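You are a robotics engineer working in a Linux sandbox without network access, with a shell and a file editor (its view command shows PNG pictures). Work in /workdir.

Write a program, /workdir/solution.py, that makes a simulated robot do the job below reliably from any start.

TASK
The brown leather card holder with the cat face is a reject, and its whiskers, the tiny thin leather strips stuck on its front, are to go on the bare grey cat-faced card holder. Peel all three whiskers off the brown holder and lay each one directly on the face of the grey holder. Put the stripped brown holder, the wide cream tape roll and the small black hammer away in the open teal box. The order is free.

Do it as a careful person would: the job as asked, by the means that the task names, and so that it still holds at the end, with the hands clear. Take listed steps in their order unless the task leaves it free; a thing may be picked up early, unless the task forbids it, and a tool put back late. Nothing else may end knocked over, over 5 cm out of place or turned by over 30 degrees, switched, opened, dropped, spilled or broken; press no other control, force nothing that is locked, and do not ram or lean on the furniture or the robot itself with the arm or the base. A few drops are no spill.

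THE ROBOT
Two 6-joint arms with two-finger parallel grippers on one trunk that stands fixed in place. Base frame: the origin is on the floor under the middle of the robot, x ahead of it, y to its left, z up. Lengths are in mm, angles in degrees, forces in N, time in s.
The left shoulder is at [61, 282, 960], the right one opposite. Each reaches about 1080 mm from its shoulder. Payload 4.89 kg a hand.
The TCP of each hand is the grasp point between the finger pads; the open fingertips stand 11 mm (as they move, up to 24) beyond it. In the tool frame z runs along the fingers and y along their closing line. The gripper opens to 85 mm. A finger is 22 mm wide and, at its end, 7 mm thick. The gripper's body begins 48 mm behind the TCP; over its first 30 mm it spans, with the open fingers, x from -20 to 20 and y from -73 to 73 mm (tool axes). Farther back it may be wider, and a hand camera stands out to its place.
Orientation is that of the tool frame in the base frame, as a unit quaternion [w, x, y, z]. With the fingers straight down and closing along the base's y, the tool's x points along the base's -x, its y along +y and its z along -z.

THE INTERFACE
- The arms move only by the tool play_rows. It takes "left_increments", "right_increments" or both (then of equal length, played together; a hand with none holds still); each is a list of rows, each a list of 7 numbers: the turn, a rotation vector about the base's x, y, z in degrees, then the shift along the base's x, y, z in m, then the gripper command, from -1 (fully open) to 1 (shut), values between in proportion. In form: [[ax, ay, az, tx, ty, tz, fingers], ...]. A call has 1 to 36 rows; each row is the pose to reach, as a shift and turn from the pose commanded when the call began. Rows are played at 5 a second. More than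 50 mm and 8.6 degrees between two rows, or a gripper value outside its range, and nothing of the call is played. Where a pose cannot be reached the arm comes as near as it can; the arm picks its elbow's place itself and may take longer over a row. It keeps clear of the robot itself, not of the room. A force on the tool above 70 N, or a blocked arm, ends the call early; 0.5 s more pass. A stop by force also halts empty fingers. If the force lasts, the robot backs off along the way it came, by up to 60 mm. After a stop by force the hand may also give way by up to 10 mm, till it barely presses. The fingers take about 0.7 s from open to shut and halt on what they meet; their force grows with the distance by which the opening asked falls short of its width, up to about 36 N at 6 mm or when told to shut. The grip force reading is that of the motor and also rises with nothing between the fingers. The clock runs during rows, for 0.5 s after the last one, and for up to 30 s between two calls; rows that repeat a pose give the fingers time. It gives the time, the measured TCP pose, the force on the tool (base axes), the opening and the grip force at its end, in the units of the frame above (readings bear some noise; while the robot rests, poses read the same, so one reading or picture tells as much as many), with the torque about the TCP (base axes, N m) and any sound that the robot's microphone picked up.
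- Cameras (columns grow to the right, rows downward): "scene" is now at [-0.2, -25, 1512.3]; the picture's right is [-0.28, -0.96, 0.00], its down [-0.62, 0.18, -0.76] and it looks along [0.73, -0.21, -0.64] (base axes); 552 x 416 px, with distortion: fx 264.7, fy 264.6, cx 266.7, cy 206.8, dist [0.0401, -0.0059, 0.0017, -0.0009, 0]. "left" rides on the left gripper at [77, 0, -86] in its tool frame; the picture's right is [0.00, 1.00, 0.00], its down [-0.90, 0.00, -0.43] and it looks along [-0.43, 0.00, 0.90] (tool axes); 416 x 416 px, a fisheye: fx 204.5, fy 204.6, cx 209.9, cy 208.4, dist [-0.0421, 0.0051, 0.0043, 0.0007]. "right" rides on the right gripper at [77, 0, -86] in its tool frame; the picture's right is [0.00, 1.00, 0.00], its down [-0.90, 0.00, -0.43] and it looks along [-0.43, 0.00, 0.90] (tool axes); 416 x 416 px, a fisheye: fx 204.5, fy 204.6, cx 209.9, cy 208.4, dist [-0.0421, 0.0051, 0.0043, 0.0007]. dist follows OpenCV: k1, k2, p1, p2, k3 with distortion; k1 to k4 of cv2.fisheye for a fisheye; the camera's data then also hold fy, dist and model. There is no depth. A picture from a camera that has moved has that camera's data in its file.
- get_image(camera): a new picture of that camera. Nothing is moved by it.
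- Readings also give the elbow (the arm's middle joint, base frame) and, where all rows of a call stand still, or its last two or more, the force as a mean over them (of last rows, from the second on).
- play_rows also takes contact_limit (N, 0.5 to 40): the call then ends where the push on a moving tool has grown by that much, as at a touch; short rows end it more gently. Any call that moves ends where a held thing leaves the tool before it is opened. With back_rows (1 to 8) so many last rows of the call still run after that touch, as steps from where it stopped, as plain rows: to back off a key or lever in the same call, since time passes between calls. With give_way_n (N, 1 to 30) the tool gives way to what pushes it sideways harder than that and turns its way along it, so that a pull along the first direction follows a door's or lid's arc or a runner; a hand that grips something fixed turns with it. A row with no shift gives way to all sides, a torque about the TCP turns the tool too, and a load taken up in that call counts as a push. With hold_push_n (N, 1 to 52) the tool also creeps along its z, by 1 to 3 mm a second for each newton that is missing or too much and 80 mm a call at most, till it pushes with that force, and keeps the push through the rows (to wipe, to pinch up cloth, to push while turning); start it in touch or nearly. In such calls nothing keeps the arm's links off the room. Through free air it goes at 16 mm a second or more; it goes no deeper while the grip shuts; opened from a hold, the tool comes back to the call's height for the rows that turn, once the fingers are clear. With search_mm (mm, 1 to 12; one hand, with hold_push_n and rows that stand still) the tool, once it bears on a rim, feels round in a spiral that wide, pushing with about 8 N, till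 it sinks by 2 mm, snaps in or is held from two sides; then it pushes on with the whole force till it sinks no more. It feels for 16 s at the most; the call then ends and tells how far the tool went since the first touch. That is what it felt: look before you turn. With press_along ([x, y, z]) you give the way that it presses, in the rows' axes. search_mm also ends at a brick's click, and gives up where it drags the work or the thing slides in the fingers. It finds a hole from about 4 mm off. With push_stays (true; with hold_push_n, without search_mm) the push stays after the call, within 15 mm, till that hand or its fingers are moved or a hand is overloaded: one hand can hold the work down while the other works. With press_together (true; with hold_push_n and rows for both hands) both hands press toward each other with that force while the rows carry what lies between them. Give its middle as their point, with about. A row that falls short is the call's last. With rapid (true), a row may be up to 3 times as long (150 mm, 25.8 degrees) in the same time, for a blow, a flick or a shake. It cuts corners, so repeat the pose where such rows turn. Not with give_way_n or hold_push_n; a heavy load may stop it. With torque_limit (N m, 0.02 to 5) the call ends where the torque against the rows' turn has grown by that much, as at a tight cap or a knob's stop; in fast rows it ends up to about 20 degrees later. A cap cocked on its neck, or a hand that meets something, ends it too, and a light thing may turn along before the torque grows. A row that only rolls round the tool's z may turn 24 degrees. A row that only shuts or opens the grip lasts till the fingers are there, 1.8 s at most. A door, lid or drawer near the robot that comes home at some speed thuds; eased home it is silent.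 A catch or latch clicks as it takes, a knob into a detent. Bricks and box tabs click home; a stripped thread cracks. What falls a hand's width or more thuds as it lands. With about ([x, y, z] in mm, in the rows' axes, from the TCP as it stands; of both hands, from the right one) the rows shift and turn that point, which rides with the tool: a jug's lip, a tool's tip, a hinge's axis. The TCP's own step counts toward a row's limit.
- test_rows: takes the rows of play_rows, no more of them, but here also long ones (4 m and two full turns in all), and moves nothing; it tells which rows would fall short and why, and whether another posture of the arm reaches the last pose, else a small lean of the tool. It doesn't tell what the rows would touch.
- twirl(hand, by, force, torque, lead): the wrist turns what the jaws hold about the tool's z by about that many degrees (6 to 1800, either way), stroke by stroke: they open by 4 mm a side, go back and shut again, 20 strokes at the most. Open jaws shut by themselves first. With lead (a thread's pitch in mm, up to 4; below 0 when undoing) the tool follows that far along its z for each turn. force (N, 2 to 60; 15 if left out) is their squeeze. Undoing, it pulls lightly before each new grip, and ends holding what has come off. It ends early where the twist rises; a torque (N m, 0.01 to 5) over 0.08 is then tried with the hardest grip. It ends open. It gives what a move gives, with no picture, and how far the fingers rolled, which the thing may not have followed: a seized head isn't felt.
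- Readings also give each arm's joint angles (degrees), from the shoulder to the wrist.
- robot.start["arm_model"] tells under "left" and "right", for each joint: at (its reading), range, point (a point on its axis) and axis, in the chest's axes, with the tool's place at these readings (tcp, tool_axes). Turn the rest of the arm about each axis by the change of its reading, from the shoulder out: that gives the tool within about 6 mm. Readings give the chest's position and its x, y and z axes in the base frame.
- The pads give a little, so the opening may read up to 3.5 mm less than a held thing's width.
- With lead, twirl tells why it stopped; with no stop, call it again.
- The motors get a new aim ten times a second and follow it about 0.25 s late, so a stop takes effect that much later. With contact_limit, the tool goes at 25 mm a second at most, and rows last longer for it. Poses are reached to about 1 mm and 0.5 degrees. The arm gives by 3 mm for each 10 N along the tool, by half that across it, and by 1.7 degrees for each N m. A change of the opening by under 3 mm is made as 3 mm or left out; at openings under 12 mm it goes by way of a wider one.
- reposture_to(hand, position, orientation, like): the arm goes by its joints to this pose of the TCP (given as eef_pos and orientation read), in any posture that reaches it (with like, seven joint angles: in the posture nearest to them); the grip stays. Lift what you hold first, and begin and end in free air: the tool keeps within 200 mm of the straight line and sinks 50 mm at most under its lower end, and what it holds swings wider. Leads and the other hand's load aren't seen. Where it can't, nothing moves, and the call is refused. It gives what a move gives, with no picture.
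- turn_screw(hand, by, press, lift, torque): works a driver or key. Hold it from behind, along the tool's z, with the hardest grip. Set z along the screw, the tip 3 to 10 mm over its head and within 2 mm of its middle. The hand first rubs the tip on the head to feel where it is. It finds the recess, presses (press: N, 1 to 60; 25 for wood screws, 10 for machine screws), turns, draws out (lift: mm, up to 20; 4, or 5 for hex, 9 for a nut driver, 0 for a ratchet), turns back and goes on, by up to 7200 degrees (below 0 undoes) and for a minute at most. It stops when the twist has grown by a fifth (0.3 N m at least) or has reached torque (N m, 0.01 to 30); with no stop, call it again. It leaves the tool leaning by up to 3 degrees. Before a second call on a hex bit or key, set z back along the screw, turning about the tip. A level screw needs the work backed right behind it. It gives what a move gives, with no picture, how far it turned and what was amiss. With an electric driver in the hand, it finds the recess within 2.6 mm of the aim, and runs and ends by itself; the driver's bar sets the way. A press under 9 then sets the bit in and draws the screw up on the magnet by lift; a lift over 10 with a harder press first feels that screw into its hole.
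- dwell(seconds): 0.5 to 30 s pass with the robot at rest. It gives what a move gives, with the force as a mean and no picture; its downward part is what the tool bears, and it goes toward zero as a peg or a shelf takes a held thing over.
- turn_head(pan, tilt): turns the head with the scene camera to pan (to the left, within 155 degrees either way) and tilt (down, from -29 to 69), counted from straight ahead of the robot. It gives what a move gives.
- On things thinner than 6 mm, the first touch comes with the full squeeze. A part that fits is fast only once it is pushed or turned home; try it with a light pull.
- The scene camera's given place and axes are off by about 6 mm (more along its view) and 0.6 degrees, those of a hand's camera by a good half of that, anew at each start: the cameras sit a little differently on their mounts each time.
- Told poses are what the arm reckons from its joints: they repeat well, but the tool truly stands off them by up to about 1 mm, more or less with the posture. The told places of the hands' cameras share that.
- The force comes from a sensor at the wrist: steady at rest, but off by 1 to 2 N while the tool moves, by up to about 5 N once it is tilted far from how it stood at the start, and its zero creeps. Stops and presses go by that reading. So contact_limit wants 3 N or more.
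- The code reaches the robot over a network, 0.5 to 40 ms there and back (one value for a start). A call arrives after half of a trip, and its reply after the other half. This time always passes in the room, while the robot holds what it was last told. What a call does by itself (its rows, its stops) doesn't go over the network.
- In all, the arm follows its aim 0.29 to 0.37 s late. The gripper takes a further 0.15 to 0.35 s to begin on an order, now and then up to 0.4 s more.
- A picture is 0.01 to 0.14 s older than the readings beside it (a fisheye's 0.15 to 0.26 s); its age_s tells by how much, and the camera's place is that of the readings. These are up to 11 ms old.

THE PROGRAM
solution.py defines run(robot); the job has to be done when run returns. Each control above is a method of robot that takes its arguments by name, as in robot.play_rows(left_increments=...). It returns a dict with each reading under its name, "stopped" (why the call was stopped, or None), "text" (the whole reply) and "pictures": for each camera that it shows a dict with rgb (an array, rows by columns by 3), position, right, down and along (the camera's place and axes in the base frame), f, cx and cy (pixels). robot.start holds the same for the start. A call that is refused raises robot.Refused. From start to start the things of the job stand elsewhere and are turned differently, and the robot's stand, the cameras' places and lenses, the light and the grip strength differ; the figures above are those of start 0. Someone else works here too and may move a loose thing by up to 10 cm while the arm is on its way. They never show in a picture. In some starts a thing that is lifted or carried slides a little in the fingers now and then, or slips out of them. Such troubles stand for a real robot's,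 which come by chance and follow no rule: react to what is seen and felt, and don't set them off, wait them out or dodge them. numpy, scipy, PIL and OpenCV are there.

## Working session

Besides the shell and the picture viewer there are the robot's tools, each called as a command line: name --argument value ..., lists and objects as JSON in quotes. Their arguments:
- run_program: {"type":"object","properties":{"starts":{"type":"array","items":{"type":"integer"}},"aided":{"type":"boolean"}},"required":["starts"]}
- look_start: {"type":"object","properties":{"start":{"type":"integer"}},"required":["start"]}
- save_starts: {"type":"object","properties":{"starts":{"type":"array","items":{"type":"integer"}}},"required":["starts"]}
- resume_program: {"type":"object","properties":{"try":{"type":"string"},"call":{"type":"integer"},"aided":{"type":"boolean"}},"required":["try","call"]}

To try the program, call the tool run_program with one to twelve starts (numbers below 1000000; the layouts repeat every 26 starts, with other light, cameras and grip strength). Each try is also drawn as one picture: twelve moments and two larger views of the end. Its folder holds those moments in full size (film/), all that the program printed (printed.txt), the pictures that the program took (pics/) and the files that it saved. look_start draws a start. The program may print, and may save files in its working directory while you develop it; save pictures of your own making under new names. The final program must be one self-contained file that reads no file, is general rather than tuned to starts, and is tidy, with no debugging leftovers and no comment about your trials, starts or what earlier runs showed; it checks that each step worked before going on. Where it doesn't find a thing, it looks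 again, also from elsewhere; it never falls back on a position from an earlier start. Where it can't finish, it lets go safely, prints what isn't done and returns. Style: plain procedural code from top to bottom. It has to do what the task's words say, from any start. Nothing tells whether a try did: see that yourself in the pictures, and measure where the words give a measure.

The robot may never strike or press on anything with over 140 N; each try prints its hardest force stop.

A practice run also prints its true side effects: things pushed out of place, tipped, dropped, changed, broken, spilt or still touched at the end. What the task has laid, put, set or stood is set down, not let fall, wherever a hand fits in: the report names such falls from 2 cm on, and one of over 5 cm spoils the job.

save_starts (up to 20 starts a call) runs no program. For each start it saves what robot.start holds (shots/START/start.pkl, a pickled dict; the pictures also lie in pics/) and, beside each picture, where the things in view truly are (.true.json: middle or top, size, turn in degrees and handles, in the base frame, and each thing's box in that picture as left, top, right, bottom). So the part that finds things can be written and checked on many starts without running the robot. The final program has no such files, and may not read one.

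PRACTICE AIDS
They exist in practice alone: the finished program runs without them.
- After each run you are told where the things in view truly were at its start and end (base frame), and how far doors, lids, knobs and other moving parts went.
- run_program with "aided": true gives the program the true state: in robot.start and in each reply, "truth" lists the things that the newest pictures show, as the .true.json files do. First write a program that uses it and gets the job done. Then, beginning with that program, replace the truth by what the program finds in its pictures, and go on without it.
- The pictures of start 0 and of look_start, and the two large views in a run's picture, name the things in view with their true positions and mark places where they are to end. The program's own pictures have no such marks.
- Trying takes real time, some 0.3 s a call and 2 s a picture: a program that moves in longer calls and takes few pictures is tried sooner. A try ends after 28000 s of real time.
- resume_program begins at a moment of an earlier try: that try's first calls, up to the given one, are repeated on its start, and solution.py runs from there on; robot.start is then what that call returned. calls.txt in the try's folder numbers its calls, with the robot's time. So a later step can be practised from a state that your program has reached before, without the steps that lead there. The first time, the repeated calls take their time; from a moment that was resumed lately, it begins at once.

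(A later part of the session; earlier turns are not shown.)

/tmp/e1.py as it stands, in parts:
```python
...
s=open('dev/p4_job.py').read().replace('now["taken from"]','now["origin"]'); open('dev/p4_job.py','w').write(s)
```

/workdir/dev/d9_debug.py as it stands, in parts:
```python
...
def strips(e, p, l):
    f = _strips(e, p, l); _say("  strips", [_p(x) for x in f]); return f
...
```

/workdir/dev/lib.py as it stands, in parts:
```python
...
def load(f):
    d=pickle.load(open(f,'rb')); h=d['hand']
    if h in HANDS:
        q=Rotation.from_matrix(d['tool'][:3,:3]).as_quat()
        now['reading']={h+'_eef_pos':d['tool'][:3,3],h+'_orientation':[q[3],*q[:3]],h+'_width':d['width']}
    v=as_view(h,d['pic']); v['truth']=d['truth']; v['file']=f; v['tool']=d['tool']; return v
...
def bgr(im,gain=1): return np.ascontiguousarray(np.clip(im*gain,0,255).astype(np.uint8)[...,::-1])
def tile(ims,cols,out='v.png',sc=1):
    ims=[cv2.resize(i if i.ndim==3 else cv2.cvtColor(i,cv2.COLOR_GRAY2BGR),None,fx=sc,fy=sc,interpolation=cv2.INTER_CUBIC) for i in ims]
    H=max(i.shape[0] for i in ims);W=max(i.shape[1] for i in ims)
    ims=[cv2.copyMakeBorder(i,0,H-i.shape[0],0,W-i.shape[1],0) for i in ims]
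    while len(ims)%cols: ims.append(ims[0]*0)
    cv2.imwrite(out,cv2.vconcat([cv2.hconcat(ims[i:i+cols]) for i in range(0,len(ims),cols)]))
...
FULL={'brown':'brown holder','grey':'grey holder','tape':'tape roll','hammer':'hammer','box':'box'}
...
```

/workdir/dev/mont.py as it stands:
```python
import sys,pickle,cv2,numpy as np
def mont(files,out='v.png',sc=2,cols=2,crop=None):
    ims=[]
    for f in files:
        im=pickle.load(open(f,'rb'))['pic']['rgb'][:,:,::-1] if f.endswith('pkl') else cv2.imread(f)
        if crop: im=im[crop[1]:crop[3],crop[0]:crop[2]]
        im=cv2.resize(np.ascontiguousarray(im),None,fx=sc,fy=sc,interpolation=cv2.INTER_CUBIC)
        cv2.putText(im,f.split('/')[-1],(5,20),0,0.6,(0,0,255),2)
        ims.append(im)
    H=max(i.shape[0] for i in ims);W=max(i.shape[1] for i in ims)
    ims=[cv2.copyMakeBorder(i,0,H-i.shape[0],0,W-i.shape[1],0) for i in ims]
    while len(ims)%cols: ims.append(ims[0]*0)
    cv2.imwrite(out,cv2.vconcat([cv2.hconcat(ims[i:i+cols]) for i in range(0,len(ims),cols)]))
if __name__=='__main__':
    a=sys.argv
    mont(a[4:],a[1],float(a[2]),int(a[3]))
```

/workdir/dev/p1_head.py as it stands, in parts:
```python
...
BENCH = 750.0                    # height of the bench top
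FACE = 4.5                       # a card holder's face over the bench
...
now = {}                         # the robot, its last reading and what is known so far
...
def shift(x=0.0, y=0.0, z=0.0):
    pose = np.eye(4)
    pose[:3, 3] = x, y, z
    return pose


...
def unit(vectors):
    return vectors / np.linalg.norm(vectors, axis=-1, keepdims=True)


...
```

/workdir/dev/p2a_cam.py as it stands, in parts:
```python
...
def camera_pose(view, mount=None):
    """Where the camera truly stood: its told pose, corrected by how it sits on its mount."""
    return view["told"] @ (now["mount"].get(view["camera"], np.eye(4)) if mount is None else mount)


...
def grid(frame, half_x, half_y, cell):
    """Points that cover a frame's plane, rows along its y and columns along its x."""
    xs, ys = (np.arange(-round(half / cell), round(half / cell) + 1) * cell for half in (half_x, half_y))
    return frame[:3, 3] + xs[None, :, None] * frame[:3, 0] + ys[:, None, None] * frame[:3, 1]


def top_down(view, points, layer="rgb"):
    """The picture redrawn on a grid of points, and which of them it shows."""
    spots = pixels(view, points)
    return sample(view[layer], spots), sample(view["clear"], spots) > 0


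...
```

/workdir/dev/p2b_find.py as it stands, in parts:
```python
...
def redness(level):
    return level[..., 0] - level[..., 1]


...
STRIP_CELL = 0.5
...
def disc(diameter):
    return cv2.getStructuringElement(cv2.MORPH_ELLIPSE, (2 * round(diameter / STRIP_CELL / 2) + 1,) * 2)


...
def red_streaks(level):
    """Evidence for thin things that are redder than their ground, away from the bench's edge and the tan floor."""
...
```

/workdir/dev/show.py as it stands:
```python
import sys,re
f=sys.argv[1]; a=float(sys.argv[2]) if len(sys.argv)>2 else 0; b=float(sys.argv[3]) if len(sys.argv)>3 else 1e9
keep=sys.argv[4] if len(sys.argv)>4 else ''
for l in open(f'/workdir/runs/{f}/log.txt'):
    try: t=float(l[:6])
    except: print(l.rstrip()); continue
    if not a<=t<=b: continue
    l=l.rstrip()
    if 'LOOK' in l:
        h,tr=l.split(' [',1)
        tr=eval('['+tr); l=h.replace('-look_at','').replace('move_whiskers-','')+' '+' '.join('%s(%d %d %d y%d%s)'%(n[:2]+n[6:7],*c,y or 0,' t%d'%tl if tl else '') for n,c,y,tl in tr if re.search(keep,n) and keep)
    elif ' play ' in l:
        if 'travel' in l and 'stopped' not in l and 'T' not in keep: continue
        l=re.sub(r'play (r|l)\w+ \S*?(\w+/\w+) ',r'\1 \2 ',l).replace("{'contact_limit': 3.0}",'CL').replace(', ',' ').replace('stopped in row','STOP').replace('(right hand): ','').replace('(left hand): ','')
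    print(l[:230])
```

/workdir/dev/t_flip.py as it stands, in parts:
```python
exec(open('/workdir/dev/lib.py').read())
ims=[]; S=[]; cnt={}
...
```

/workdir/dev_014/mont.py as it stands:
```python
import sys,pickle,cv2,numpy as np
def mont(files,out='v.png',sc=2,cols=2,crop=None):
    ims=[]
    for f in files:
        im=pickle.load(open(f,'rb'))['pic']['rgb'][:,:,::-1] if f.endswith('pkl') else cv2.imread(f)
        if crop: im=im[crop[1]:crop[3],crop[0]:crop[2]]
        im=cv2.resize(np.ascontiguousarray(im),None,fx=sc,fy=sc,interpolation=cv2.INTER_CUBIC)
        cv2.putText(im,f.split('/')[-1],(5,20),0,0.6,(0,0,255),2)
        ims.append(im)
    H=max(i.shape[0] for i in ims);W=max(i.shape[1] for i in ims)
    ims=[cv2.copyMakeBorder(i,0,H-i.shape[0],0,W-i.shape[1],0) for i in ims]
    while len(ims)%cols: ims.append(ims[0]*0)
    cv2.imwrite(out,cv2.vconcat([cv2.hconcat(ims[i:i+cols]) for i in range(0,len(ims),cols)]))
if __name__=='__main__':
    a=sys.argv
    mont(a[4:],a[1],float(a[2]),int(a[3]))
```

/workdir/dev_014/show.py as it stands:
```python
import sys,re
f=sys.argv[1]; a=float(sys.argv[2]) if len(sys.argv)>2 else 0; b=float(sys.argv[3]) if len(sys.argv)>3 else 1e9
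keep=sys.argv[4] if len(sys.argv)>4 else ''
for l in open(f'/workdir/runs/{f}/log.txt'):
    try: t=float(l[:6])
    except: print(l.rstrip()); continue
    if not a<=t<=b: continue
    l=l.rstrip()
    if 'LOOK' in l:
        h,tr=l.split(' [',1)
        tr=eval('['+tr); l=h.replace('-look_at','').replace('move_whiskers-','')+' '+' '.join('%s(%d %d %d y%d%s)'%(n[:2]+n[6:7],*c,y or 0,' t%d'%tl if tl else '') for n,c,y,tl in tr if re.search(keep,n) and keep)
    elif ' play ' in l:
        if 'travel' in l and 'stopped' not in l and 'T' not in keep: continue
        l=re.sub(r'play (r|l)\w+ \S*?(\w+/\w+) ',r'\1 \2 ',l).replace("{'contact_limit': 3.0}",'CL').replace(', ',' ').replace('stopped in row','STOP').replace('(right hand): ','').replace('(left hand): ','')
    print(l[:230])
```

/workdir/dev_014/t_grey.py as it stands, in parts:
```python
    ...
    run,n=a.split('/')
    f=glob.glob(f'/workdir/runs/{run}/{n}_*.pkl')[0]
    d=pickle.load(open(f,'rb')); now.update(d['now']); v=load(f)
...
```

```bash
cd /workdir; python3 dev/mont.py v.png 1.25 3 runs/026_start30/95_*.pkl runs/026_start30/96_*.pkl runs/026_start30/100_*.pkl; python3 dev/show.py 026_start30 776 840 'T' | grep  "take/touch\|take/set\|put_away/take\|bring" | cut -c1-170
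```

```text
 777.6 r put_away/take 2  [944.5 -187.0 805.3] goal [944.2 -187.6 804.7] tilt 26 F [-0.5 -2.0 1.0] T [0.18 -0.07 0.02] w 38.5
 780.9 r take/touch 13 CL [944.3 -187.5 781.5] goal [944.2 -187.6 780.7] tilt 26 F [-0.2 -2.1 1.7] T [0.26 -0.02 0.05] w 38.5
 783.4 r take/set_fingers 6  [944.3 -187.6 781.9] goal [944.2 -187.6 780.7] tilt 26 F [-0.5 -1.4 2.7] T [0.25 -0.09 0.06] w 13.5
 785.0 r bring/bring 14  [944.3 -187.4 845.1] goal [872.0 -58.9 943.5] tilt 30 F [-1.3 -1.7 -0.3] T [0.24 -0.18 -0.03] w 0.0 STOP 4 the held thing left the tool;
 799.3 r put_away/take 2  [945.8 -185.2 805.3] goal [945.6 -185.4 804.7] tilt 26 F [-0.5 -1.3 0.2] T [0.15 -0.08 0.03] w 38.5
 802.9 r take/touch 13 CL [945.7 -185.1 781.6] goal [945.6 -185.4 780.7] tilt 26 F [0.0 -2.9 1.0] T [0.35 -0.03 0.07] w 38.5 STOP 13 the force on the tool change
 803.8 r put_away/take 1  [945.8 -185.1 781.8] goal [945.7 -185.1 782.3] tilt 26 F [0.1 -2.5 0.5] T [0.33 -0.02 0.08] w 38.5
 805.2 r take/set_fingers 6  [945.8 -186.7 786.9] goal [945.7 -185.1 782.3] tilt 26 F [-0.8 -2.5 2.5] T [0.27 -0.14 0.02] w 0.0 STOP 3 the held thing left the tool;
 819.3 r put_away/take 2  [976.4 -195.9 803.1] goal [976.3 -196.5 803.5] tilt 16 F [1.1 -1.6 0.3] T [0.19 0.14 0.09] w 38.5
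 820.9 r take/touch 13 CL [976.6 -196.0 797.9] goal [976.3 -196.5 779.5] tilt 16 F [0.4 -2.0 0.6] T [0.18 0.06 0.08] w 38.5 STOP 5 the force on the tool changed
 830.5 r put_away/take 2  [948.3 -183.4 804.8] goal [949.1 -182.7 804.7] tilt 26 F [-0.2 -2.6 0.2] T [0.33 -0.05 0.06] w 38.0
 833.9 r take/touch 13 CL [948.2 -183.2 781.4] goal [949.1 -182.7 780.7] tilt 26 F [-0.4 -2.0 2.4] T [0.22 -0.04 0.05] w 38.0
 836.4 r take/set_fingers 6  [948.5 -183.5 781.2] goal [949.1 -182.7 780.7] tilt 26 F [-0.5 -2.6 2.4] T [0.29 -0.12 0.0] w 14.0
 837.7 r bring/bring 14  [948.9 -183.5 851.0] goal [872.0 -58.9 943.5] tilt 30 F [-0.5 -1.9 -0.2] T [0.25 -0.08 0.03] w 0.0 STOP 4 the held thing left the tool;
```

View /workdir/v.png

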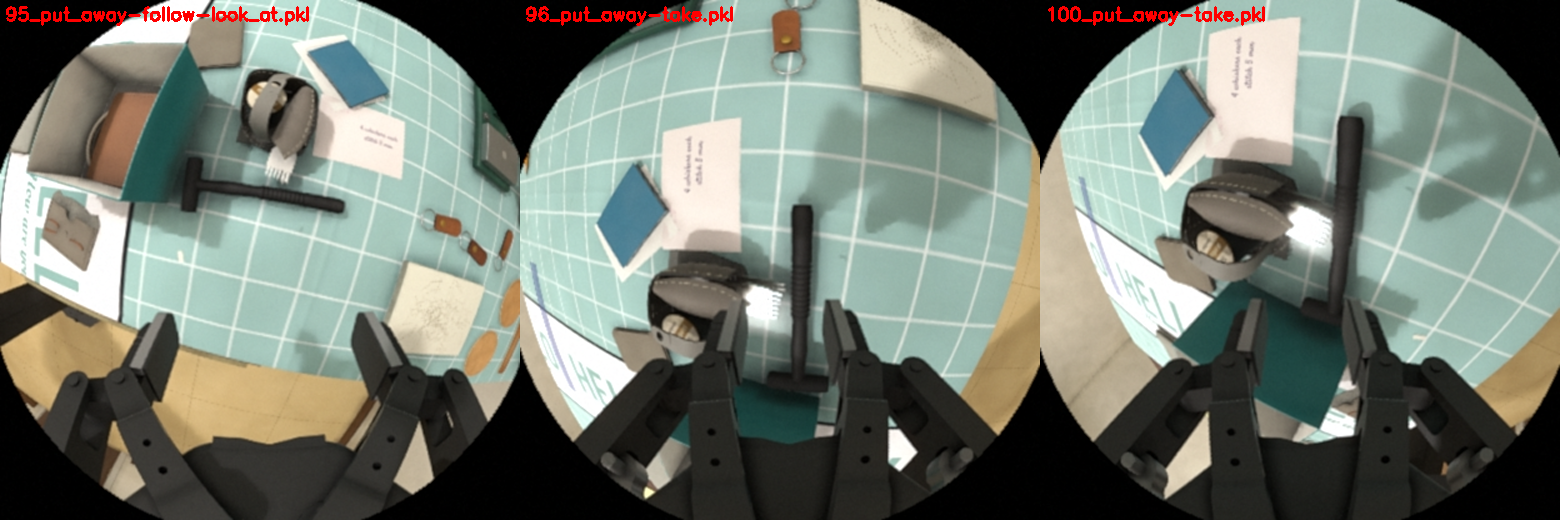

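```bash
cd /workdir; python3 dev/show.py 026_start25 213 335 'whi|crook' | grep  "strips\|take_whisker\|TROUBLE" | grep -v travel | cut -c1-200;  python3 dev/show.py 026_start31 184 375 'whi|crook' | grep  "strips\|take_whisker\|TROUBLE\|on_grey" | grep -v travel | cut -c1-170
cat > dev/t_see.py <<'EOF'
exec(open('/workdir/dev/lib.py').read())
ims=[]
for a in sys.argv[1:]:
    run,n,name=a.split(':'); f=glob.glob(f'/workdir/runs/{run}/{n}_*.pkl')[0]; d=pickle.load(open(f,'rb')); now['mount']=d['now']['mount']; v=load(f)
    im=bgr(top_down(v,grid(d['now'][FULL[name]]@shift(0,-5,FACE),64,46,0.36))[0][::-1],1.3); cv2.putText(im,a,(3,14),0,0.5,(0,0,255),1); ims.append(im)
tile(ims,4)
EOF
```

```text
 213.4 TROUBLE stopped in row 8 (right hand): the held thing left the tool; the commanded pose is now the measured one
 222.0   strips ['(-28.9 -19.3 4.5 y-180)', '(28.2 -8.9 4.5 y175)']
 240.3   strips ['(36.8 -5.8 4.5 y156)']
 249.9 LOOK 26_take_whisker-look_past crd(691 -76 756 y-64) brw(600 43 754 y-60 t171) brw(655 -35 756 y121)
 253.6 r take_whisker/touch 11 CL [593.4 49.1 777.1] goal [593.5 48.9 768.6] tilt 0 F [0.1 -0.8 1.7] T [0.12 0.0 0.01] w 36.4 STOP 8 the force on the tool changed
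 254.5 r move_whiskers/take_whisker 1  [593.3 49.2 777.8] goal [593.4 49.1 778.0] tilt 0 F [-0.4 -0.9 1.0] T [0.13 -0.05 0.01] w 36.4
 256.8 r take_whisker/set_fingers 6  [593.3 49.3 778.0] goal [593.4 49.1 778.0] tilt 0 F [-0.1 -0.6 1.2] T [0.11 -0.04 0.01] w 21.6
 256.8 TROUBLE the whisker is not between the fingers
 265.5   strips ['(-28.8 -19.2 4.5 y-180)', '(28.1 -8.7 4.5 y175)']
 284.7   strips ['(36.4 -7.1 4.5 y152)']
 291.9 LOOK 32_take_whisker-look_past crd(691 -76 756 y-64) brw(600 43 754 y-59 t171) brw(655 -35 756 y121)
 295.7 r take_whisker/touch 11 CL [598.4 40.8 778.4] goal [598.1 41.2 769.5] tilt 0 F [-0.2 -1.0 1.5] T [0.14 -0.03 0.01] w 13.7 STOP 7 the force on the tool changed
 297.4 r take_whisker/press 5 {'hold_push_n': 3.5} [598.4 40.8 778.2] goal [598.4 40.8 778.4] tilt 0 F [-0.6 -1.3 5.7] T [0.11 0.01 0.01] w 13.7
 299.7 r take_whisker/set_fingers 6  [598.5 40.8 778.2] goal [598.4 40.8 778.2] tilt 0 F [0.2 -0.8 3.3] T [0.12 0.01 0.0] w 7.6
 301.4 r take_whisker/press 5 {'hold_push_n': 3.5} [598.5 40.8 778.2] goal [598.4 40.8 778.2] tilt 0 F [0.4 -0.8 3.3] T [0.11 0.05 0.01] w 7.6
 303.8 r take_whisker/set_fingers 6  [598.9 41.0 777.6] goal [598.5 40.8 778.2] tilt 0 F [0.2 -0.9 4.8] T [0.12 0.04 0.01] w 0.0
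 303.8 TROUBLE the whisker is not between the fingers
 312.5   strips ['(-29.5 -19.5 4.5 y180)', '(27.9 -9.1 4.5 y175)']
 329.2   strips []
 184.3 TROUBLE stopped in row 8 (right hand): the held thing left the tool; the commanded pose is now the measured one
 192.8 LOOK 28_s-whiskers_on_grey-locate-follow crd(676 -17 752 y-19) brw(665 79 757 y165 t9) brw(705 21 752 y145)
 192.8   strips []
 210.2   strips ['(11.0 12.6 4.5 y-155)']
 219.4 LOOK 33_take_whisker-look_past crd(676 -17 752 y-19) brw(665 79 757 y165 t9) brw(705 21 752 y145)
 223.0 r take_whisker/touch 11 CL [661.5 81.0 779.2] goal [661.7 80.9 770.5] tilt 3 F [0.1 1.0 1.4] T [-0.14 0.02 -0.01] w 36.3 STOP 8 the force on the tool changed
 223.8 r move_whiskers/take_whisker 1  [661.5 81.0 779.4] goal [661.5 81.0 780.1] tilt 3 F [0.0 0.8 0.9] T [-0.11 -0.01 -0.01] w 36.3
 226.2 r take_whisker/set_fingers 6  [661.8 80.9 779.8] goal [661.5 81.0 780.1] tilt 3 F [-0.5 0.8 1.8] T [-0.06 0.0 -0.02] w 21.7
 226.2 TROUBLE the whisker is not between the fingers
 235.4 LOOK 34_s-whiskers_on_grey-locate-follow crd(676 -17 752 y-19) brw(664 76 756 y164 t1) brw(705 21 752 y145)
 235.4   strips []
 254.0   strips ['(9.8 8.7 4.5 y-150)']
 260.8 LOOK 39_take_whisker-look_past crd(676 -17 752 y-19) brw(664 76 756 y164 t1) brw(705 21 752 y145)
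 264.4 r take_whisker/touch 11 CL [661.2 69.1 779.1] goal [661.2 69.3 770.3] tilt 3 F [-0.1 0.7 1.7] T [-0.09 0.02 -0.01] w 36.3 STOP 8 the force on the tool changed
 265.2 r move_whiskers/take_whisker 1  [661.2 69.1 779.3] goal [661.2 69.1 780.0] tilt 3 F [0.0 0.9 1.0] T [-0.09 0.01 -0.02] w 36.3
 267.4 r take_whisker/set_fingers 6  [661.3 69.3 779.9] goal [661.2 69.1 780.0] tilt 3 F [0.2 0.5 1.3] T [-0.06 0.02 -0.01] w 21.7
 267.4 TROUBLE the whisker is not between the fingers
 276.5 LOOK 40_s-whiskers_on_grey-locate-follow crd(676 -17 752 y-19) brw(665 72 756 y175 t10) brw(705 21 752 y145)
 276.5   strips []
 294.0   strips ['(6.1 1.6 4.5 y47)']
 301.3 LOOK 45_take_whisker-look_past crd(676 -17 752 y-19) brw(665 72 756 y175 t10) brw(705 21 752 y145)
 304.9 r take_whisker/touch 11 CL [651.5 71.6 778.4] goal [651.5 71.1 770.5] tilt 0 F [0.2 0.2 1.4] T [-0.05 0.05 -0.01] w 13.9 STOP 8 the force on the tool changed
 306.5 r take_whisker/press 5 {'hold_push_n': 3.5} [651.6 71.6 778.3] goal [651.5 71.6 778.4] tilt 0 F [0.1 0.1 3.1] T [-0.05 0.04 0.0] w 13.9
 308.7 r take_whisker/set_fingers 6  [651.6 71.5 778.4] goal [651.6 71.6 778.3] tilt 0 F [-0.1 -0.3 3.7] T [-0.07 0.01 -0.01] w 8.1
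 310.3 r take_whisker/press 5 {'hold_push_n': 3.5} [651.6 71.6 778.4] goal [651.6 71.6 778.3] tilt 0 F [0.2 -0.2 3.5] T [-0.06 0.06 -0.02] w 8.1
 312.5 r take_whisker/set_fingers 6  [652.0 71.5 779.3] goal [651.6 71.6 778.4] tilt 0 F [-0.1 0.1 6.3] T [-0.07 -0.01 -0.01] w 3.1
 314.1 LOOK 46_take_whisker-peel-peel crd(676 -17 752 y-19) brw(666 74 773 y-165) brw(705 21 752 y145)
 327.0 LOOK 48_s-whiskers_on_grey-locate-follow crd(676 -17 752 y-19) brw(758 -25 757 y142 t6) brw(705 21 752 y145)
 327.0   strips ['(-20.6 13.2 4.5 y-160)']
 330.6   strips ['(758.4 -25.8 0.0 y141)', '(700.7 23.9 0.0 y139)']
 334.7   strips ['(701.4 22.7 0.0 y141)', '(676.5 -16.9 0.0 y160)']
 338.8 r take_whisker/touch 11 CL [708.2 17.4 774.4] goal [708.4 17.0 765.5] tilt 0 F [0.5 0.4 1.2] T [-0.09 0.06 0.01] w 13.9 STOP 7 the force on the tool changed
 340.4 r take_whisker/press 5 {'hold_push_n': 3.5} [708.2 17.4 774.3] goal [708.2 17.4 774.4] tilt 0 F [-0.6 0.1 5.4] T [-0.09 0.01 0.01] w 13.9
 342.6 r take_whisker/set_fingers 6  [708.3 17.5 774.3] goal [708.2 17.4 774.3] tilt 0 F [-0.3 0.3 5.7] T [-0.07 0.02 -0.01] w 7.8
 344.2 r take_whisker/press 5 {'hold_push_n': 3.5} [708.3 17.5 774.3] goal [708.2 17.4 774.3] tilt 0 F [-0.1 0.3 3.8] T [-0.08 0.01 0.02] w 7.8
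 346.4 r take_whisker/set_fingers 6  [707.8 17.5 774.7] goal [708.3 17.5 774.3] tilt 0 F [-1.8 0.2 4.6] T [-0.04 0.16 0.0] w 2.5
 359.4 LOOK 52_s-whiskers_on_grey-locate-follow crd(676 -17 752 y-19) brw(758 -25 757 y142 t6) brw(767 -79 756 y110)
 359.4   strips ['(-20.3 13.4 4.5 y-159)', '(30.5 -6.1 4.5 y168)']
 363.0   strips ['(768.6 -81.6 0.0 y109)', '(758.7 -25.4 0.0 y141)']
 367.5   strips []
 371.5   strips ['(766.3 -78.4 0.0 y109)', '(756.7 -22.8 0.0 y142)']
```

```bash
cd /workdir; cat > dev/t_drop.py <<'EOF'
exec(open('/workdir/dev/lib.py').read())
run=sys.argv[1]; c=np.array(eval(sys.argv[2])); ims=[]; ev=[]
for n in sys.argv[3:]:
    f=glob.glob(f'/workdir/runs/{run}/{n}_*.pkl')[0]; d=pickle.load(open(f,'rb')); now['mount']=d['now']['mount']; v=load(f)
    P=grid(shift(*c,BENCH),45,45,STRIP_CELL); level,seen=top_down(v,P,'level')
    im=bgr(top_down(v,P)[0][::-1]); cv2.putText(im,n,(3,14),0,0.5,(0,0,255),1); ims.append(im); e=red_streaks(level)*seen; ev.append((e[::-1]*255).astype(np.uint8))
    print(n,os.path.basename(f)[-30:],np.round(camera_pose(v)[:3,3]),[np.round(p[:2,3]).tolist() for p in strips(e,P,0.5)],'maxred %.2f'%redness(level)[70:110,70:110].max())
tile(ims+ev,len(ims))
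EOF
python3 dev/t_drop.py 026_start31 "(676,-17)" 49 50 53 55 56 57 58
```

```text
49 s-dropped_whiskers-look_at.pkl [731.  -5. 910.] [[701.0, 24.0]] maxred 0.21
50 s-dropped_whiskers-look_at.pkl [722.   8. 890.] [[701.0, 23.0], [677.0, -17.0]] maxred 0.27
53 s-dropped_whiskers-look_at.pkl [725. -11. 909.] [] maxred 0.20
55 s-dropped_whiskers-look_at.pkl [778. -78. 910.] [] maxred 0.15
56 s-dropped_whiskers-look_at.pkl [792.  42. 910.] [] maxred 0.11
57 s-dropped_whiskers-look_at.pkl [658. -64. 910.] [] maxred 0.18
58 s-dropped_whiskers-look_at.pkl [ 865. -163.  911.] [] maxred 0.06
```

View /workdir/v.png

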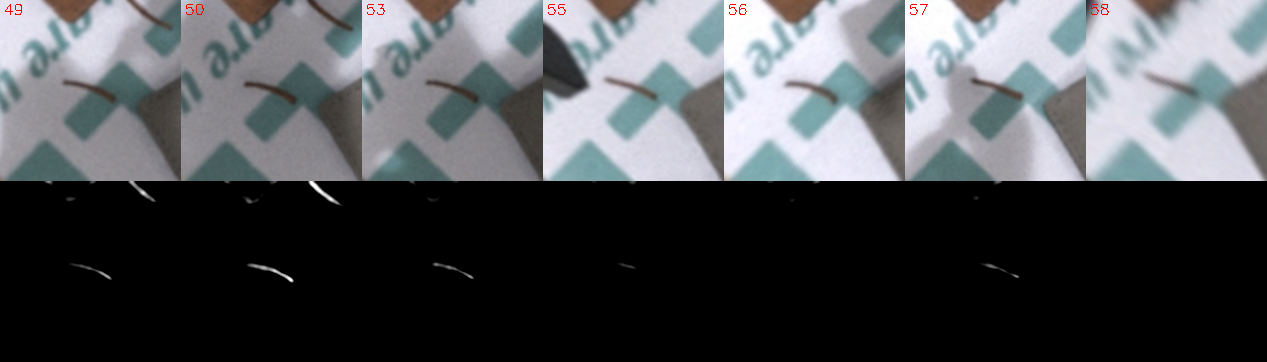

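```bash
cd /workdir; cat > dev/t_bench.py <<'EOF'
exec(open('/workdir/dev/lib.py').read())
# collect views looking down from under 200 mm, with the true whiskers on the bench
S=[]; rng=np.random.default_rng(0)
for run in sorted(glob.glob('runs/01[2-9]_*')+glob.glob('runs/026_*')):
    pos=neg=0
    for f in sorted(glob.glob(run+'/*.pkl')):
        d=pickle.load(open(f,'rb'))
        if 'now' not in d or not d.get('truth') or 'grey holder' not in d['now'] or d['width']<80: continue
        now['mount']=d['now']['mount']; v=load(f); e=camera_pose(v)
        if not 125<e[2,3]-BENCH<175: continue
        c=e[:2,3]+unit(e[:2,2])*28; W=[t for t in d['truth'] if 'whisker' in t['name']]
        B=[t for t in W if 748<t['centre'][2]<754.5 and np.abs(np.array(t['centre'][:2])-c).max()<90]
        if B and pos<6 or (not B and 'dropped' in f and neg<7) or (not B and neg<1):
            pos+=bool(B); neg+=not B
            level,seen=top_down(v,grid(shift(*c,BENCH),110,110,STRIP_CELL),'level'); S.append((f,c,level.astype(np.float16),seen,W,B))
pickle.dump(S,open('/tmp/bench.pk','wb')); print(len(S),sum(len(s[5]) for s in S))
EOF
timeout 550 python3 dev/t_bench.py
cat > dev/t_bench2.py <<'EOF'
exec(open('/workdir/dev/lib.py').read())
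S=pickle.load(open('/tmp/bench.pk','rb'))
def floor_of(level):
    red=cv2.GaussianBlur(redness(level),(0,0),1.0)
    floor=(level[...,1]-level[...,2]>np.maximum(red+0.12,0.27)).astype(np.uint8)
    return cv2.dilate(cv2.erode(floor,disc(6.0)),disc(44.0))
def cueB(level,lo=0.02,sc=0.08):
    d=cv2.morphologyEx(cv2.GaussianBlur(level,(0,0),1.0),cv2.MORPH_BLACKHAT,disc(7.0))
    return np.clip((d@np.float32([-1,.5,.5])-lo)/sc,0,1)*(floor_of(level)==0)
cues={'A':red_streaks,'B':cueB,'B2':lambda l:cueB(l,0.04,0.1)}
for name in sys.argv[1:]:
    cue=cues[name]; hit=miss=0; M=[]; FP=[]; E=[]
    for f,c,level,seen,W,B in S:
        level=level.astype(np.float32); P=grid(shift(*c,BENCH),110,110,STRIP_CELL); F=strips(cue(level)*seen,P,0.5)
        for t in B:
            x,y=((np.array(t['centre'][:2])-P[0,0,:2])/STRIP_CELL).astype(int)
            if seen[max(y-24,0):y+24,max(x-24,0):x+24].mean()<0.9: continue
            g=min([np.linalg.norm(p[:2,3]-t['centre'][:2]) for p in F]+[99])
            if g<8: hit+=1; E.append(g)
            else: M.append(f[5:].replace('_start','/')[:10]+' t%d'%t['tilt'])
        FP+=[(f,p[:2,3]) for p in F if min([np.linalg.norm(p[:2,3]-t['centre'][:2]) for t in W]+[99])>12]
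    print(name,'hit',hit,'err %.1f %.1f'%(np.mean(E),np.max(E)),'miss',len(M),M,'FP',len(FP)); pickle.dump(FP,open('/tmp/fp_%s.pk'%name,'wb'))
EOF
(timeout 500 python3 dev/t_bench2.py A > /tmp/a.txt & timeout 500 python3 dev/t_bench2.py B B2; wait; cat /tmp/a.txt)
```

```text
183 74
A hit 31 err 3.1 6.4 miss 39 ['012/5/100_ t156', '012/5/105_ t156', '012/5/107_ t156', '012/5/109_ t156', '012/5/110_ t156', '012/5/115_ t156', '012/7/20_s t0', '012/7/26_m t0', '014/12/13_ t16', '015/2/09_l t166', '015/2/10_t t166', '015/2/11_t t166', '015/2/12_t t166', '015/2/13_l t166', '015/2/14_t t166', '015/9/08_t t9', '015/9/09_t t9', '015/9/10_t t10', '017/16/13_ t0', '017/16/23_ t0', '017/16/24_ t0', '017/16/26_ t0', '026/12/21_ t56', '026/12/26_ t56', '026/25/21_ t171', '026/25/38_ t178', '026/25/39_ t178', '026/25/42_ t178', '026/25/60_ t178', '026/31/14_ t0', '026/31/21_ t0', '026/31/28_ t0', '026/31/28_ t0', '026/31/34_ t0', '026/31/34_ t0', '026/31/40_ t0', '026/31/40_ t0', '026/31/48_ t0', '026/31/48_ t0'] FP 31
```

```bash
cd /workdir; ls dev; wc -l dev/p*.py dev/d9_debug.py; cat dev/build.sh; cat dev/p1_head.py
```

```text
base.py
build.sh
cam.py
d9_debug.py
e1.py
e2.py
e3.py
e4.py
e5.py
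ed.py
layouts.pk
lib.py
mont.py
old_truthjob.py
p1_head.py
p2a_cam.py
p2b_find.py
p3_plan.py
p4_job.py
show.py
slips.py
t_band.py
t_bench.py
t_bench2.py
t_box.py
t_box2.py
t_cal.py
t_cal2.py
t_col.py
t_cover.py
t_crop.py
t_drop.py
t_end.py
t_find.py
t_flip.py
t_grey.py
t_inbox.py
t_inhand.py
t_kin.py
t_near.py
t_nose.py
t_plan.py
t_prof.py
t_see.py
t_shape.py
t_stage.py
t_start.py
t_stick.py
t_story.py
t_tall.py
t_wh.py
t_wh2.py
t_wh3.py
t_wh4.py
t_wh5.py
t_wh6.py
t_wh7.py
t_why.py
x_chaos.py
x_fall.py
x_grip.py
x_head.py
x_len.py
x_peel.py
x_probe.py
x_slide.py
x_stress.py
  243 dev/p1_head.py
  139 dev/p2a_cam.py
  205 dev/p2b_find.py
  262 dev/p3_plan.py
  522 dev/p4_job.py
   42 dev/d9_debug.py
 1413 total
cd /workdir; cat dev/p1_head.py dev/p2a_cam.py dev/p2b_find.py dev/p3_plan.py dev/p4_job.py > solution.py
[ "$1" = final ] || cat dev/d9_debug.py >> solution.py
python3 -c "import ast;ast.parse(open('solution.py').read())" && wc -l solution.py
"""Moves the three whiskers from the brown card holder to the grey one, then puts
the brown holder, the tape roll and the hammer into the teal box.

Lengths are in mm and angles in degrees. A pose is a 4 x 4 matrix in the base frame.
"""
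import functools
import itertools

import cv2
import numpy as np
from scipy.optimize import least_squares
from scipy.spatial.transform import Rotation

# The bench and the things on it.
BENCH = 750.0                    # height of the bench top
FACE = 4.5                       # a card holder's face over the bench
WHISKER_LENGTH = 26.0
TAPE_OUTER, TAPE_INNER, TAPE_HEIGHT = 44.0, 38.5, 19.0
HAMMER_LENGTH, HEAD_LENGTH, HEAD_THICKNESS = 160.0, 55.0, 17.0
BOX_INNER, BOX_OUTER, BOX_FLOOR, BOX_RIM = 62.0, 65.5, 4.0, 97.0

# The arms: an elbow arm with an offset wrist.
HANDS = ("right", "left")
SIDE = {"left": 1.0, "right": -1.0}
SHOULDER = {"left": np.array([60.0, 420.0, 960.0]), "right": np.array([60.0, -420.0, 960.0])}
WRIST_ASIDE, WRIST_AHEAD, WRIST_TO_TCP = 133.3, 99.7, 242.1
STRETCH_MIN, STRETCH_MAX, TWIST_MAX = 150.0, 806.0, 171.0
ROBOT_FRONT = 180.0              # what shows nearer than this is the robot's own stand
CAMERA_IN_TOOL = np.array([77.0, 0.0, -86.0])
OPEN = 85.0                      # the fingers' full opening
TRAVEL = BENCH + 170.0           # TCP height at which an empty hand clears everything nearby
LOW = BENCH + 48.0               # TCP height at which it clears everything but the box
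HOVER = 36.0                     # height of the fingertips over a holder for a last look
HEAP = 55.0                      # how far over the box's floor a thing may come to rest on the others
OVER_RIM = BOX_RIM + 18.0        # the lift that takes a thing from the box's floor to above its rim
ROCKS = (5.0, 9.0)               # how far the hand rocks to peel a whisker, at the first and the second try

# Two ways to pinch a whisker: the opening on the way down, and the openings that show the whisker held.
BY_ENDS = dict(wide=36.0, held=(23.5, 29.0))
BY_SIDES = dict(wide=14.0, held=(1.2, 6.5))

UP = np.array([0.0, 0.0, 1.0])
now = {}                         # the robot, its last reading and what is known so far


class Trouble(Exception):
    """A step that could not be carried out."""


# ---------------------------------------------------------------- poses

def shift(x=0.0, y=0.0, z=0.0):
    pose = np.eye(4)
    pose[:3, 3] = x, y, z
    return pose


def turn(axis, angle):
    pose = np.eye(4)
    i, j = {"x": (1, 2), "y": (2, 0), "z": (0, 1)}[axis]
    c, s = np.cos(np.radians(angle)), np.sin(np.radians(angle))
    pose[i, i], pose[i, j], pose[j, i], pose[j, j] = c, -s, s, c
    return pose


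def on_bench(x, y, yaw):
    return shift(x, y, BENCH) @ turn("z", yaw)


def yaw_of(pose):
    return np.degrees(np.arctan2(pose[1, 0], pose[0, 0]))


def pointing_down(yaw, pitch=0.0, roll=0.0):
    """Fingers down, the camera behind them as seen along yaw; pitch swings the fingers ahead."""
    return turn("z", yaw) @ turn("x", roll) @ turn("y", 180.0 - pitch)


def raised(pose, height):
    return shift(z=height) @ pose


def at_height(pose, z):
    return raised(pose, z - pose[2, 3])


def carry(poses, points):
    """Points given in the frame of each pose, in the frame that the poses are given in."""
    return points @ np.swapaxes(poses[..., :3, :3], -1, -2) + poses[..., None, :3, 3]


def places_in(pose, points):
    """The x and the y of points of any array shape in the frame of a pose."""
    return np.moveaxis((points - pose[:3, 3]) @ pose[:3, :2], -1, 0)


def unit(vectors):
    return vectors / np.linalg.norm(vectors, axis=-1, keepdims=True)


def apart(a, b):
    return np.linalg.norm(a[:2, 3] - b[:2, 3])


def tilt_of(poses):
    return np.degrees(np.arccos(np.clip(-poses[..., 2, 2], -1.0, 1.0)))


# ---------------------------------------------------------------- the arm's shape

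def wrist_axis(hand, position, along):
    """The axis of the last joint but one, and how far the arm is stretched to reach it."""
    wrist = position - WRIST_TO_TCP * along - SHOULDER[hand]
    radius = np.maximum(np.hypot(wrist[..., 0], wrist[..., 1]), WRIST_ASIDE)
    heading = np.arctan2(wrist[..., 1], wrist[..., 0]) + SIDE[hand] * np.arcsin(WRIST_ASIDE / radius)
    across = np.stack([-np.sin(heading), np.cos(heading), 0.0 * heading], -1)
    axis = unit(np.cross(along, across))
    return axis, np.linalg.norm(wrist + SIDE[hand] * WRIST_ASIDE * across - WRIST_AHEAD * axis, axis=-1)


def posture(hand, poses):
    """The arm's stretch and the twist of its last joint at these tool poses."""
    along, ahead = poses[..., :3, 2], -poses[..., :3, 0]
    axis, stretch = wrist_axis(hand, poses[..., :3, 3], along)
    sine = np.sum(np.cross(ahead, axis) * along, -1)
    return stretch, np.degrees(np.arctan2(sine, np.sum(ahead * axis, -1)))


def twist_between(hand, start, poses):
    return np.abs(posture(hand, poses)[1] - posture(hand, start)[1])


def reachable(hand, poses, spare=0.0):
    stretch, twist = posture(hand, poses)
    return (stretch > STRETCH_MIN + spare) & (stretch < STRETCH_MAX - spare) & (np.abs(twist) < TWIST_MAX - spare / 2)


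def fingertip(width):
    """How far the fingertips stand beyond the TCP at this opening."""
    return np.sqrt(57.5 ** 2 - (width / 2 - 5.7) ** 2) - 33.0


@functools.lru_cache
def hand_outline(width):
    """Points on the outside of the fingers, the gripper's body and the camera, in the tool frame."""
    tip, half = fingertip(width), width / 2
    elbow = (14.0, 62.0 + width * 0.08, -64.0 - width * 0.28)
    finger = [(11.0, half + 7.5, tip), (11.0, half + 13.0, tip - 34.0), (14.0, half + 31.5, tip - 50.0), elbow,
              (14.0, 55.0, -100.0)]
    link = [(20.0, half + 10.0, tip - 42.0), (20.0, 20.0, -66.0), (30.0, 38.0, -66.0), (32.0, 32.0, -240.0)]
    points = []
    for chain in (finger, link):
        for a, b in zip(chain, chain[1:]):
            points += list(np.linspace(a, b, 6))
    points = [p * (sx, sy, 1) for p in points for sx in (1, -1) for sy in (1, -1)]
    for along in (0.0, 0.35):
        points += [CAMERA_IN_TOOL * (1 - along, 1, 1) + corner
                   for corner in itertools.product((-16, 16), (-22, 22), (-30, 10))]
    return np.unique(np.round(points, 1), axis=0)


# ---------------------------------------------------------------- moving

def tool(hand):
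    """The measured pose of a hand's TCP."""
    w, x, y, z = now["reading"][hand + "_orientation"]
    pose = shift(*now["reading"][hand + "_eef_pos"])
    pose[:3, :3] = Rotation.from_quat([x, y, z, w]).as_matrix()
    return pose


def opening(hand):
    return now["reading"][hand + "_width"]


def play(hand, poses, **options):
    """Plays one call's worth of poses; returns why it stopped, or None."""
    start = now["aim"][hand]
    grip = float(np.clip(1.0 - 2.0 * now["width"][hand] / OPEN, -1.0, 1.0))
    rows = []
    for pose in poses:
        spin = Rotation.from_matrix(pose[:3, :3] @ start[:3, :3].T).as_rotvec(degrees=True)
        rows.append([*spin.tolist(), *((pose[:3, 3] - start[:3, 3]) / 1000.0).tolist(), grip])
    try:
        now["reading"] = reading = now["robot"].play_rows(**{hand + "_increments": rows}, **options)
    except now["robot"].Refused as refusal:
        raise Trouble(refusal) from refusal
    astray = np.linalg.norm(tool(hand)[:3, 3] - poses[-1][:3, 3]) > 4.0
    now["aim"][hand] = tool(hand) if reading["stopped"] or astray or "hold_push_n" in options else poses[-1]
    return reading["stopped"]


def way_between(hand, start, goal):
    """Closely spaced poses along a straight line; a long turn keeps within the last joint's range."""
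    t = np.linspace(0.0, 1.0, 400)[:, None]
    poses = np.tile(np.eye(4), (len(t), 1, 1))
    poses[:, :3, 3] = (1 - t) * start[:3, 3] + t * goal[:3, 3]
    first, last = posture(hand, start)[1], posture(hand, goal)[1]
    if abs(last - first) < 45.0:
        spin = Rotation.from_matrix(goal[:3, :3] @ start[:3, :3].T).as_rotvec()
        poses[:, :3, :3] = Rotation.from_rotvec(t * spin).as_matrix() @ start[:3, :3]
    else:
        along = unit((1 - t) * start[:3, 2] + t * goal[:3, 2])
        axis = wrist_axis(hand, poses[:, :3, 3], along)[0]
        twist = np.radians((1 - t) * first + t * last)
        back = -(np.cos(twist) * axis + np.sin(twist) * np.cross(axis, along))
        poses[:, :3, :3] = np.stack([back, np.cross(along, back), along], -1)
    return poses


def go(hand, *goals, width=None, step=40.0, settle=0, **options):
    """Moves through the goals, at most step mm a row; returns why it stopped, or None."""
    if width is not None:
        now["width"][hand] = width
    rows, start = [], now["aim"][hand]
    for goal in goals:
        poses = way_between(hand, start, goal)
        spins = Rotation.from_matrix(poses[1:, :3, :3] @ np.swapaxes(poses[:-1, :3, :3], 1, 2)).magnitude()
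        lengths = np.linalg.norm(np.diff(poses[:, :3, 3], axis=0), axis=1)
        effort = np.cumsum(np.maximum(np.degrees(spins) / 7.5, lengths / step) + 1e-9)
        marks = np.linspace(0.0, effort[-1], int(np.ceil(effort[-1])) + 1)[1:-1]
        rows += list(poses[np.searchsorted(effort, marks) + 1]) + [goal]
        start = goal
    rows += [start] * settle
    for part in np.array_split(np.array(rows), int(np.ceil(len(rows) / 22))):
        stopped = play(hand, part, **options)
        if stopped:
            return stopped
    return None


def set_fingers(hand, width):
    now["width"][hand] = width
    return play(hand, [now["aim"][hand]] * 6)


def touch(hand, goal, step=1.5, force=3.0):
    """Moves slowly towards the goal; tells whether it met something on the way."""
    return go(hand, goal, step=step, contact_limit=force) is not None


def press(hand, force):
    play(hand, [now["aim"][hand]] * 5, hold_push_n=force)
```

```bash
cd /workdir; cat dev/p2a_cam.py
```

```text
# ---------------------------------------------------------------- cameras

def as_view(camera, picture):
    """A picture with its camera's told pose and a mask of the pixels that show the room."""
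    told = shift(*picture["position"])
    told[:3, :3] = Rotation.from_matrix(np.stack([picture["right"], picture["down"], picture["along"]], 1)).as_matrix()
    rgb = np.asarray(picture["rgb"], np.float32)
    clear = np.ones(rgb.shape[:2], np.uint8)
    if camera in HANDS:
        clear[:] = 0
        cv2.circle(clear, (round(picture["cx"]), round(picture["cy"])), round(0.49 * len(clear)), 1, -1)
    view = dict(camera=camera, told=told, rgb=rgb, level=cv2.GaussianBlur(np.log(rgb + 6.0), (0, 0), 0.6), clear=clear, fisheye=picture["model"] == "fisheye",
                focal=np.array([picture["f"], picture["fy"]]), middle=np.array([picture["cx"], picture["cy"]]),
                bend=np.asarray(picture["dist"], float))
    if camera in HANDS:
        hide_own_hand(view)
    return view


def hide_own_hand(view):
    width = opening(view["camera"])
    tip, half = fingertip(width), width / 2
    outline = [(-11, half - 1, tip + 1), (11, half - 1, tip + 1), (11, half + 9, tip + 1), (11, half + 15, tip - 34),
               (14, half + 34, tip - 50), (14, 76, -90), (30, 0, -75), (30, 0, -58), (20, max(half - 8, 0), tip - 50),
               (-11, half - 1, tip - 40)]
    for side in (1, -1):
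        corners = np.array(outline) * (1, side, 1)
        edge = np.concatenate([np.linspace(a, b, 8) for a, b in zip(corners, np.roll(corners, -1, 0))])
        hull = pixels(view, carry(tool(view["camera"]), edge))
        cv2.fillPoly(view["clear"], [np.round(hull).astype(np.int32)], 0)
    if now.get("load"):
        hull = cv2.convexHull(pixels(view, carry(tool(view["camera"]), now["load"]["body"])).astype(np.int32))
        cv2.fillPoly(view["clear"], [hull], 0)
    view["clear"][round(0.77 * len(view["clear"])):] = 0
    view["clear"] = cv2.erode(view["clear"], np.ones((9, 9), np.uint8))


def camera_pose(view, mount=None):
    """Where the camera truly stood: its told pose, corrected by how it sits on its mount."""
    return view["told"] @ (now["mount"].get(view["camera"], np.eye(4)) if mount is None else mount)


def pixels(view, points):
    pose, k = camera_pose(view), view["bend"]
    local = (points - pose[:3, 3]) @ pose[:3, :3]
    x, y, z = local[..., 0], local[..., 1], local[..., 2]
    if view["fisheye"]:
        off = np.hypot(x, y) + 1e-9
        angle = np.arctan2(off, z)
        t = angle * angle
        scale = angle * (1 + t * (k[0] + t * (k[1] + t * (k[2] + t * k[3])))) / off
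        flat = np.stack([x * scale, y * scale], -1)
    else:
        z = np.maximum(z, 0.4 * np.hypot(x, y) + 1e-9)
        x, y = x / z, y / z
        t = x * x + y * y
        scale = 1 + t * (k[0] + t * (k[1] + t * k[4]))
        flat = np.stack([x * scale + 2 * k[2] * x * y + k[3] * (t + 2 * x * x),
                         y * scale + k[2] * (t + 2 * y * y) + 2 * k[3] * x * y], -1)
    return flat * view["focal"] + view["middle"]


def sample(image, spots, border=cv2.BORDER_CONSTANT):
    """The image's values at these pixel places, whatever the shape of their array."""
    flat = spots.reshape(-1, 2).astype(np.float32)
    padded = np.concatenate([flat, np.zeros((-len(flat) % 1024, 2), np.float32)]).reshape(-1, 1024, 2)
    values = cv2.remap(image, padded, None, cv2.INTER_LINEAR, borderMode=border)
    return values.reshape(-1, *image.shape[2:])[:len(flat)].reshape(*spots.shape[:-1], *image.shape[2:])


def grid(frame, half_x, half_y, cell):
    """Points that cover a frame's plane, rows along its y and columns along its x."""
    xs, ys = (np.arange(-round(half / cell), round(half / cell) + 1) * cell for half in (half_x, half_y))
    return frame[:3, 3] + xs[None, :, None] * frame[:3, 0] + ys[:, None, None] * frame[:3, 1]


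def top_down(view, points, layer="rgb"):
    """The picture redrawn on a grid of points, and which of them it shows."""
    spots = pixels(view, points)
    return sample(view[layer], spots), sample(view["clear"], spots) > 0


def contrast(rgb):
    """Fine detail of a picture as 8-bit grey, whatever the light on it."""
    level = cv2.GaussianBlur(np.log(rgb[..., 0] + 8.0), (0, 0), 1.0)
    return np.clip(128 + 250 * (level - cv2.GaussianBlur(level, (0, 0), 8.0)), 0, 255).astype(np.uint8)


def shared_marks(first, second):
    """Marks on the bench that two views both show, as the points where each of them sees them."""
    eyes = [camera_pose(view)[:3, 3] for view in (first, second)]
    points = grid(shift(*((eyes[0] + eyes[1]) / 2)[:2], BENCH), 280, 280, 1.25)
    (a, seen_a), (b, seen_b) = top_down(first, points), top_down(second, points)
    usable = seen_a & seen_b
    for eye in eyes:
        usable &= np.linalg.norm(points - eye, axis=-1) < 2.2 * (eye[2] - BENCH)
    usable = cv2.erode(usable.astype(np.uint8), np.ones((19, 19), np.uint8))
    a, b = contrast(a), contrast(b)
    here = cv2.goodFeaturesToTrack(a, 250, 0.05, 8, mask=usable, blockSize=7)
    if here is None:
        return np.zeros((0, 3)), np.zeros((0, 3))
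    there, found, misfit = cv2.calcOpticalFlowPyrLK(a, b, here, None, winSize=(19, 19), maxLevel=2)
    back = cv2.calcOpticalFlowPyrLK(b, a, there, None, winSize=(19, 19), maxLevel=2)[0]
    good = ((found[:, 0] > 0) & (misfit[:, 0] < 22) & (np.linalg.norm(back - here, axis=-1)[:, 0] < 0.5)
            & (np.linalg.norm(there - here, axis=-1)[:, 0] < 18))
    return [points[0, 0] + 1.25 * np.pad(spots[good, 0], ((0, 0), (0, 1))) for spots in (here, there)]


def as_mount(numbers):
    mount = shift(*numbers[:3])
    mount[:3, :3] = Rotation.from_rotvec(numbers[3:], degrees=True).as_matrix()
    return mount


def calibrate(views):
    """Finds how a hand's camera sits on its mount, so that its views agree on the marks of the bench."""
    numbers, camera = np.zeros(6), views[0]["camera"]
    for slack in (3.0, 0.8):
        rays = [(view, (marks - camera_pose(view)[:3, 3]) @ camera_pose(view)[:3, :3])
                for pair in itertools.combinations(views, 2) for view, marks in zip(pair, shared_marks(*pair))]

        def gaps(numbers):
            ends = []
            for view, local in rays:
                pose = camera_pose(view, as_mount(numbers))
                down = local @ pose[:3, :3].T
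                ends.append(pose[:2, 3] + down[:, :2] * (BENCH - pose[2, 3]) / down[:, 2:])
            return np.concatenate(ends[::2]) - np.concatenate(ends[1::2])

        def misfits(numbers):
            gap = gaps(numbers)
            damped = gap / np.sqrt(1.0 + np.sum(gap ** 2, 1, keepdims=True) / slack ** 2)
            return np.r_[damped.ravel(), numbers / (2.5, 2.5, 5.0, 0.3, 0.3, 0.3)]

        numbers = least_squares(misfits, numbers).x
        now["mount"][camera] = as_mount(numbers)
    return np.sum(np.linalg.norm(gaps(numbers), axis=1) < 1.2) >= 60
```

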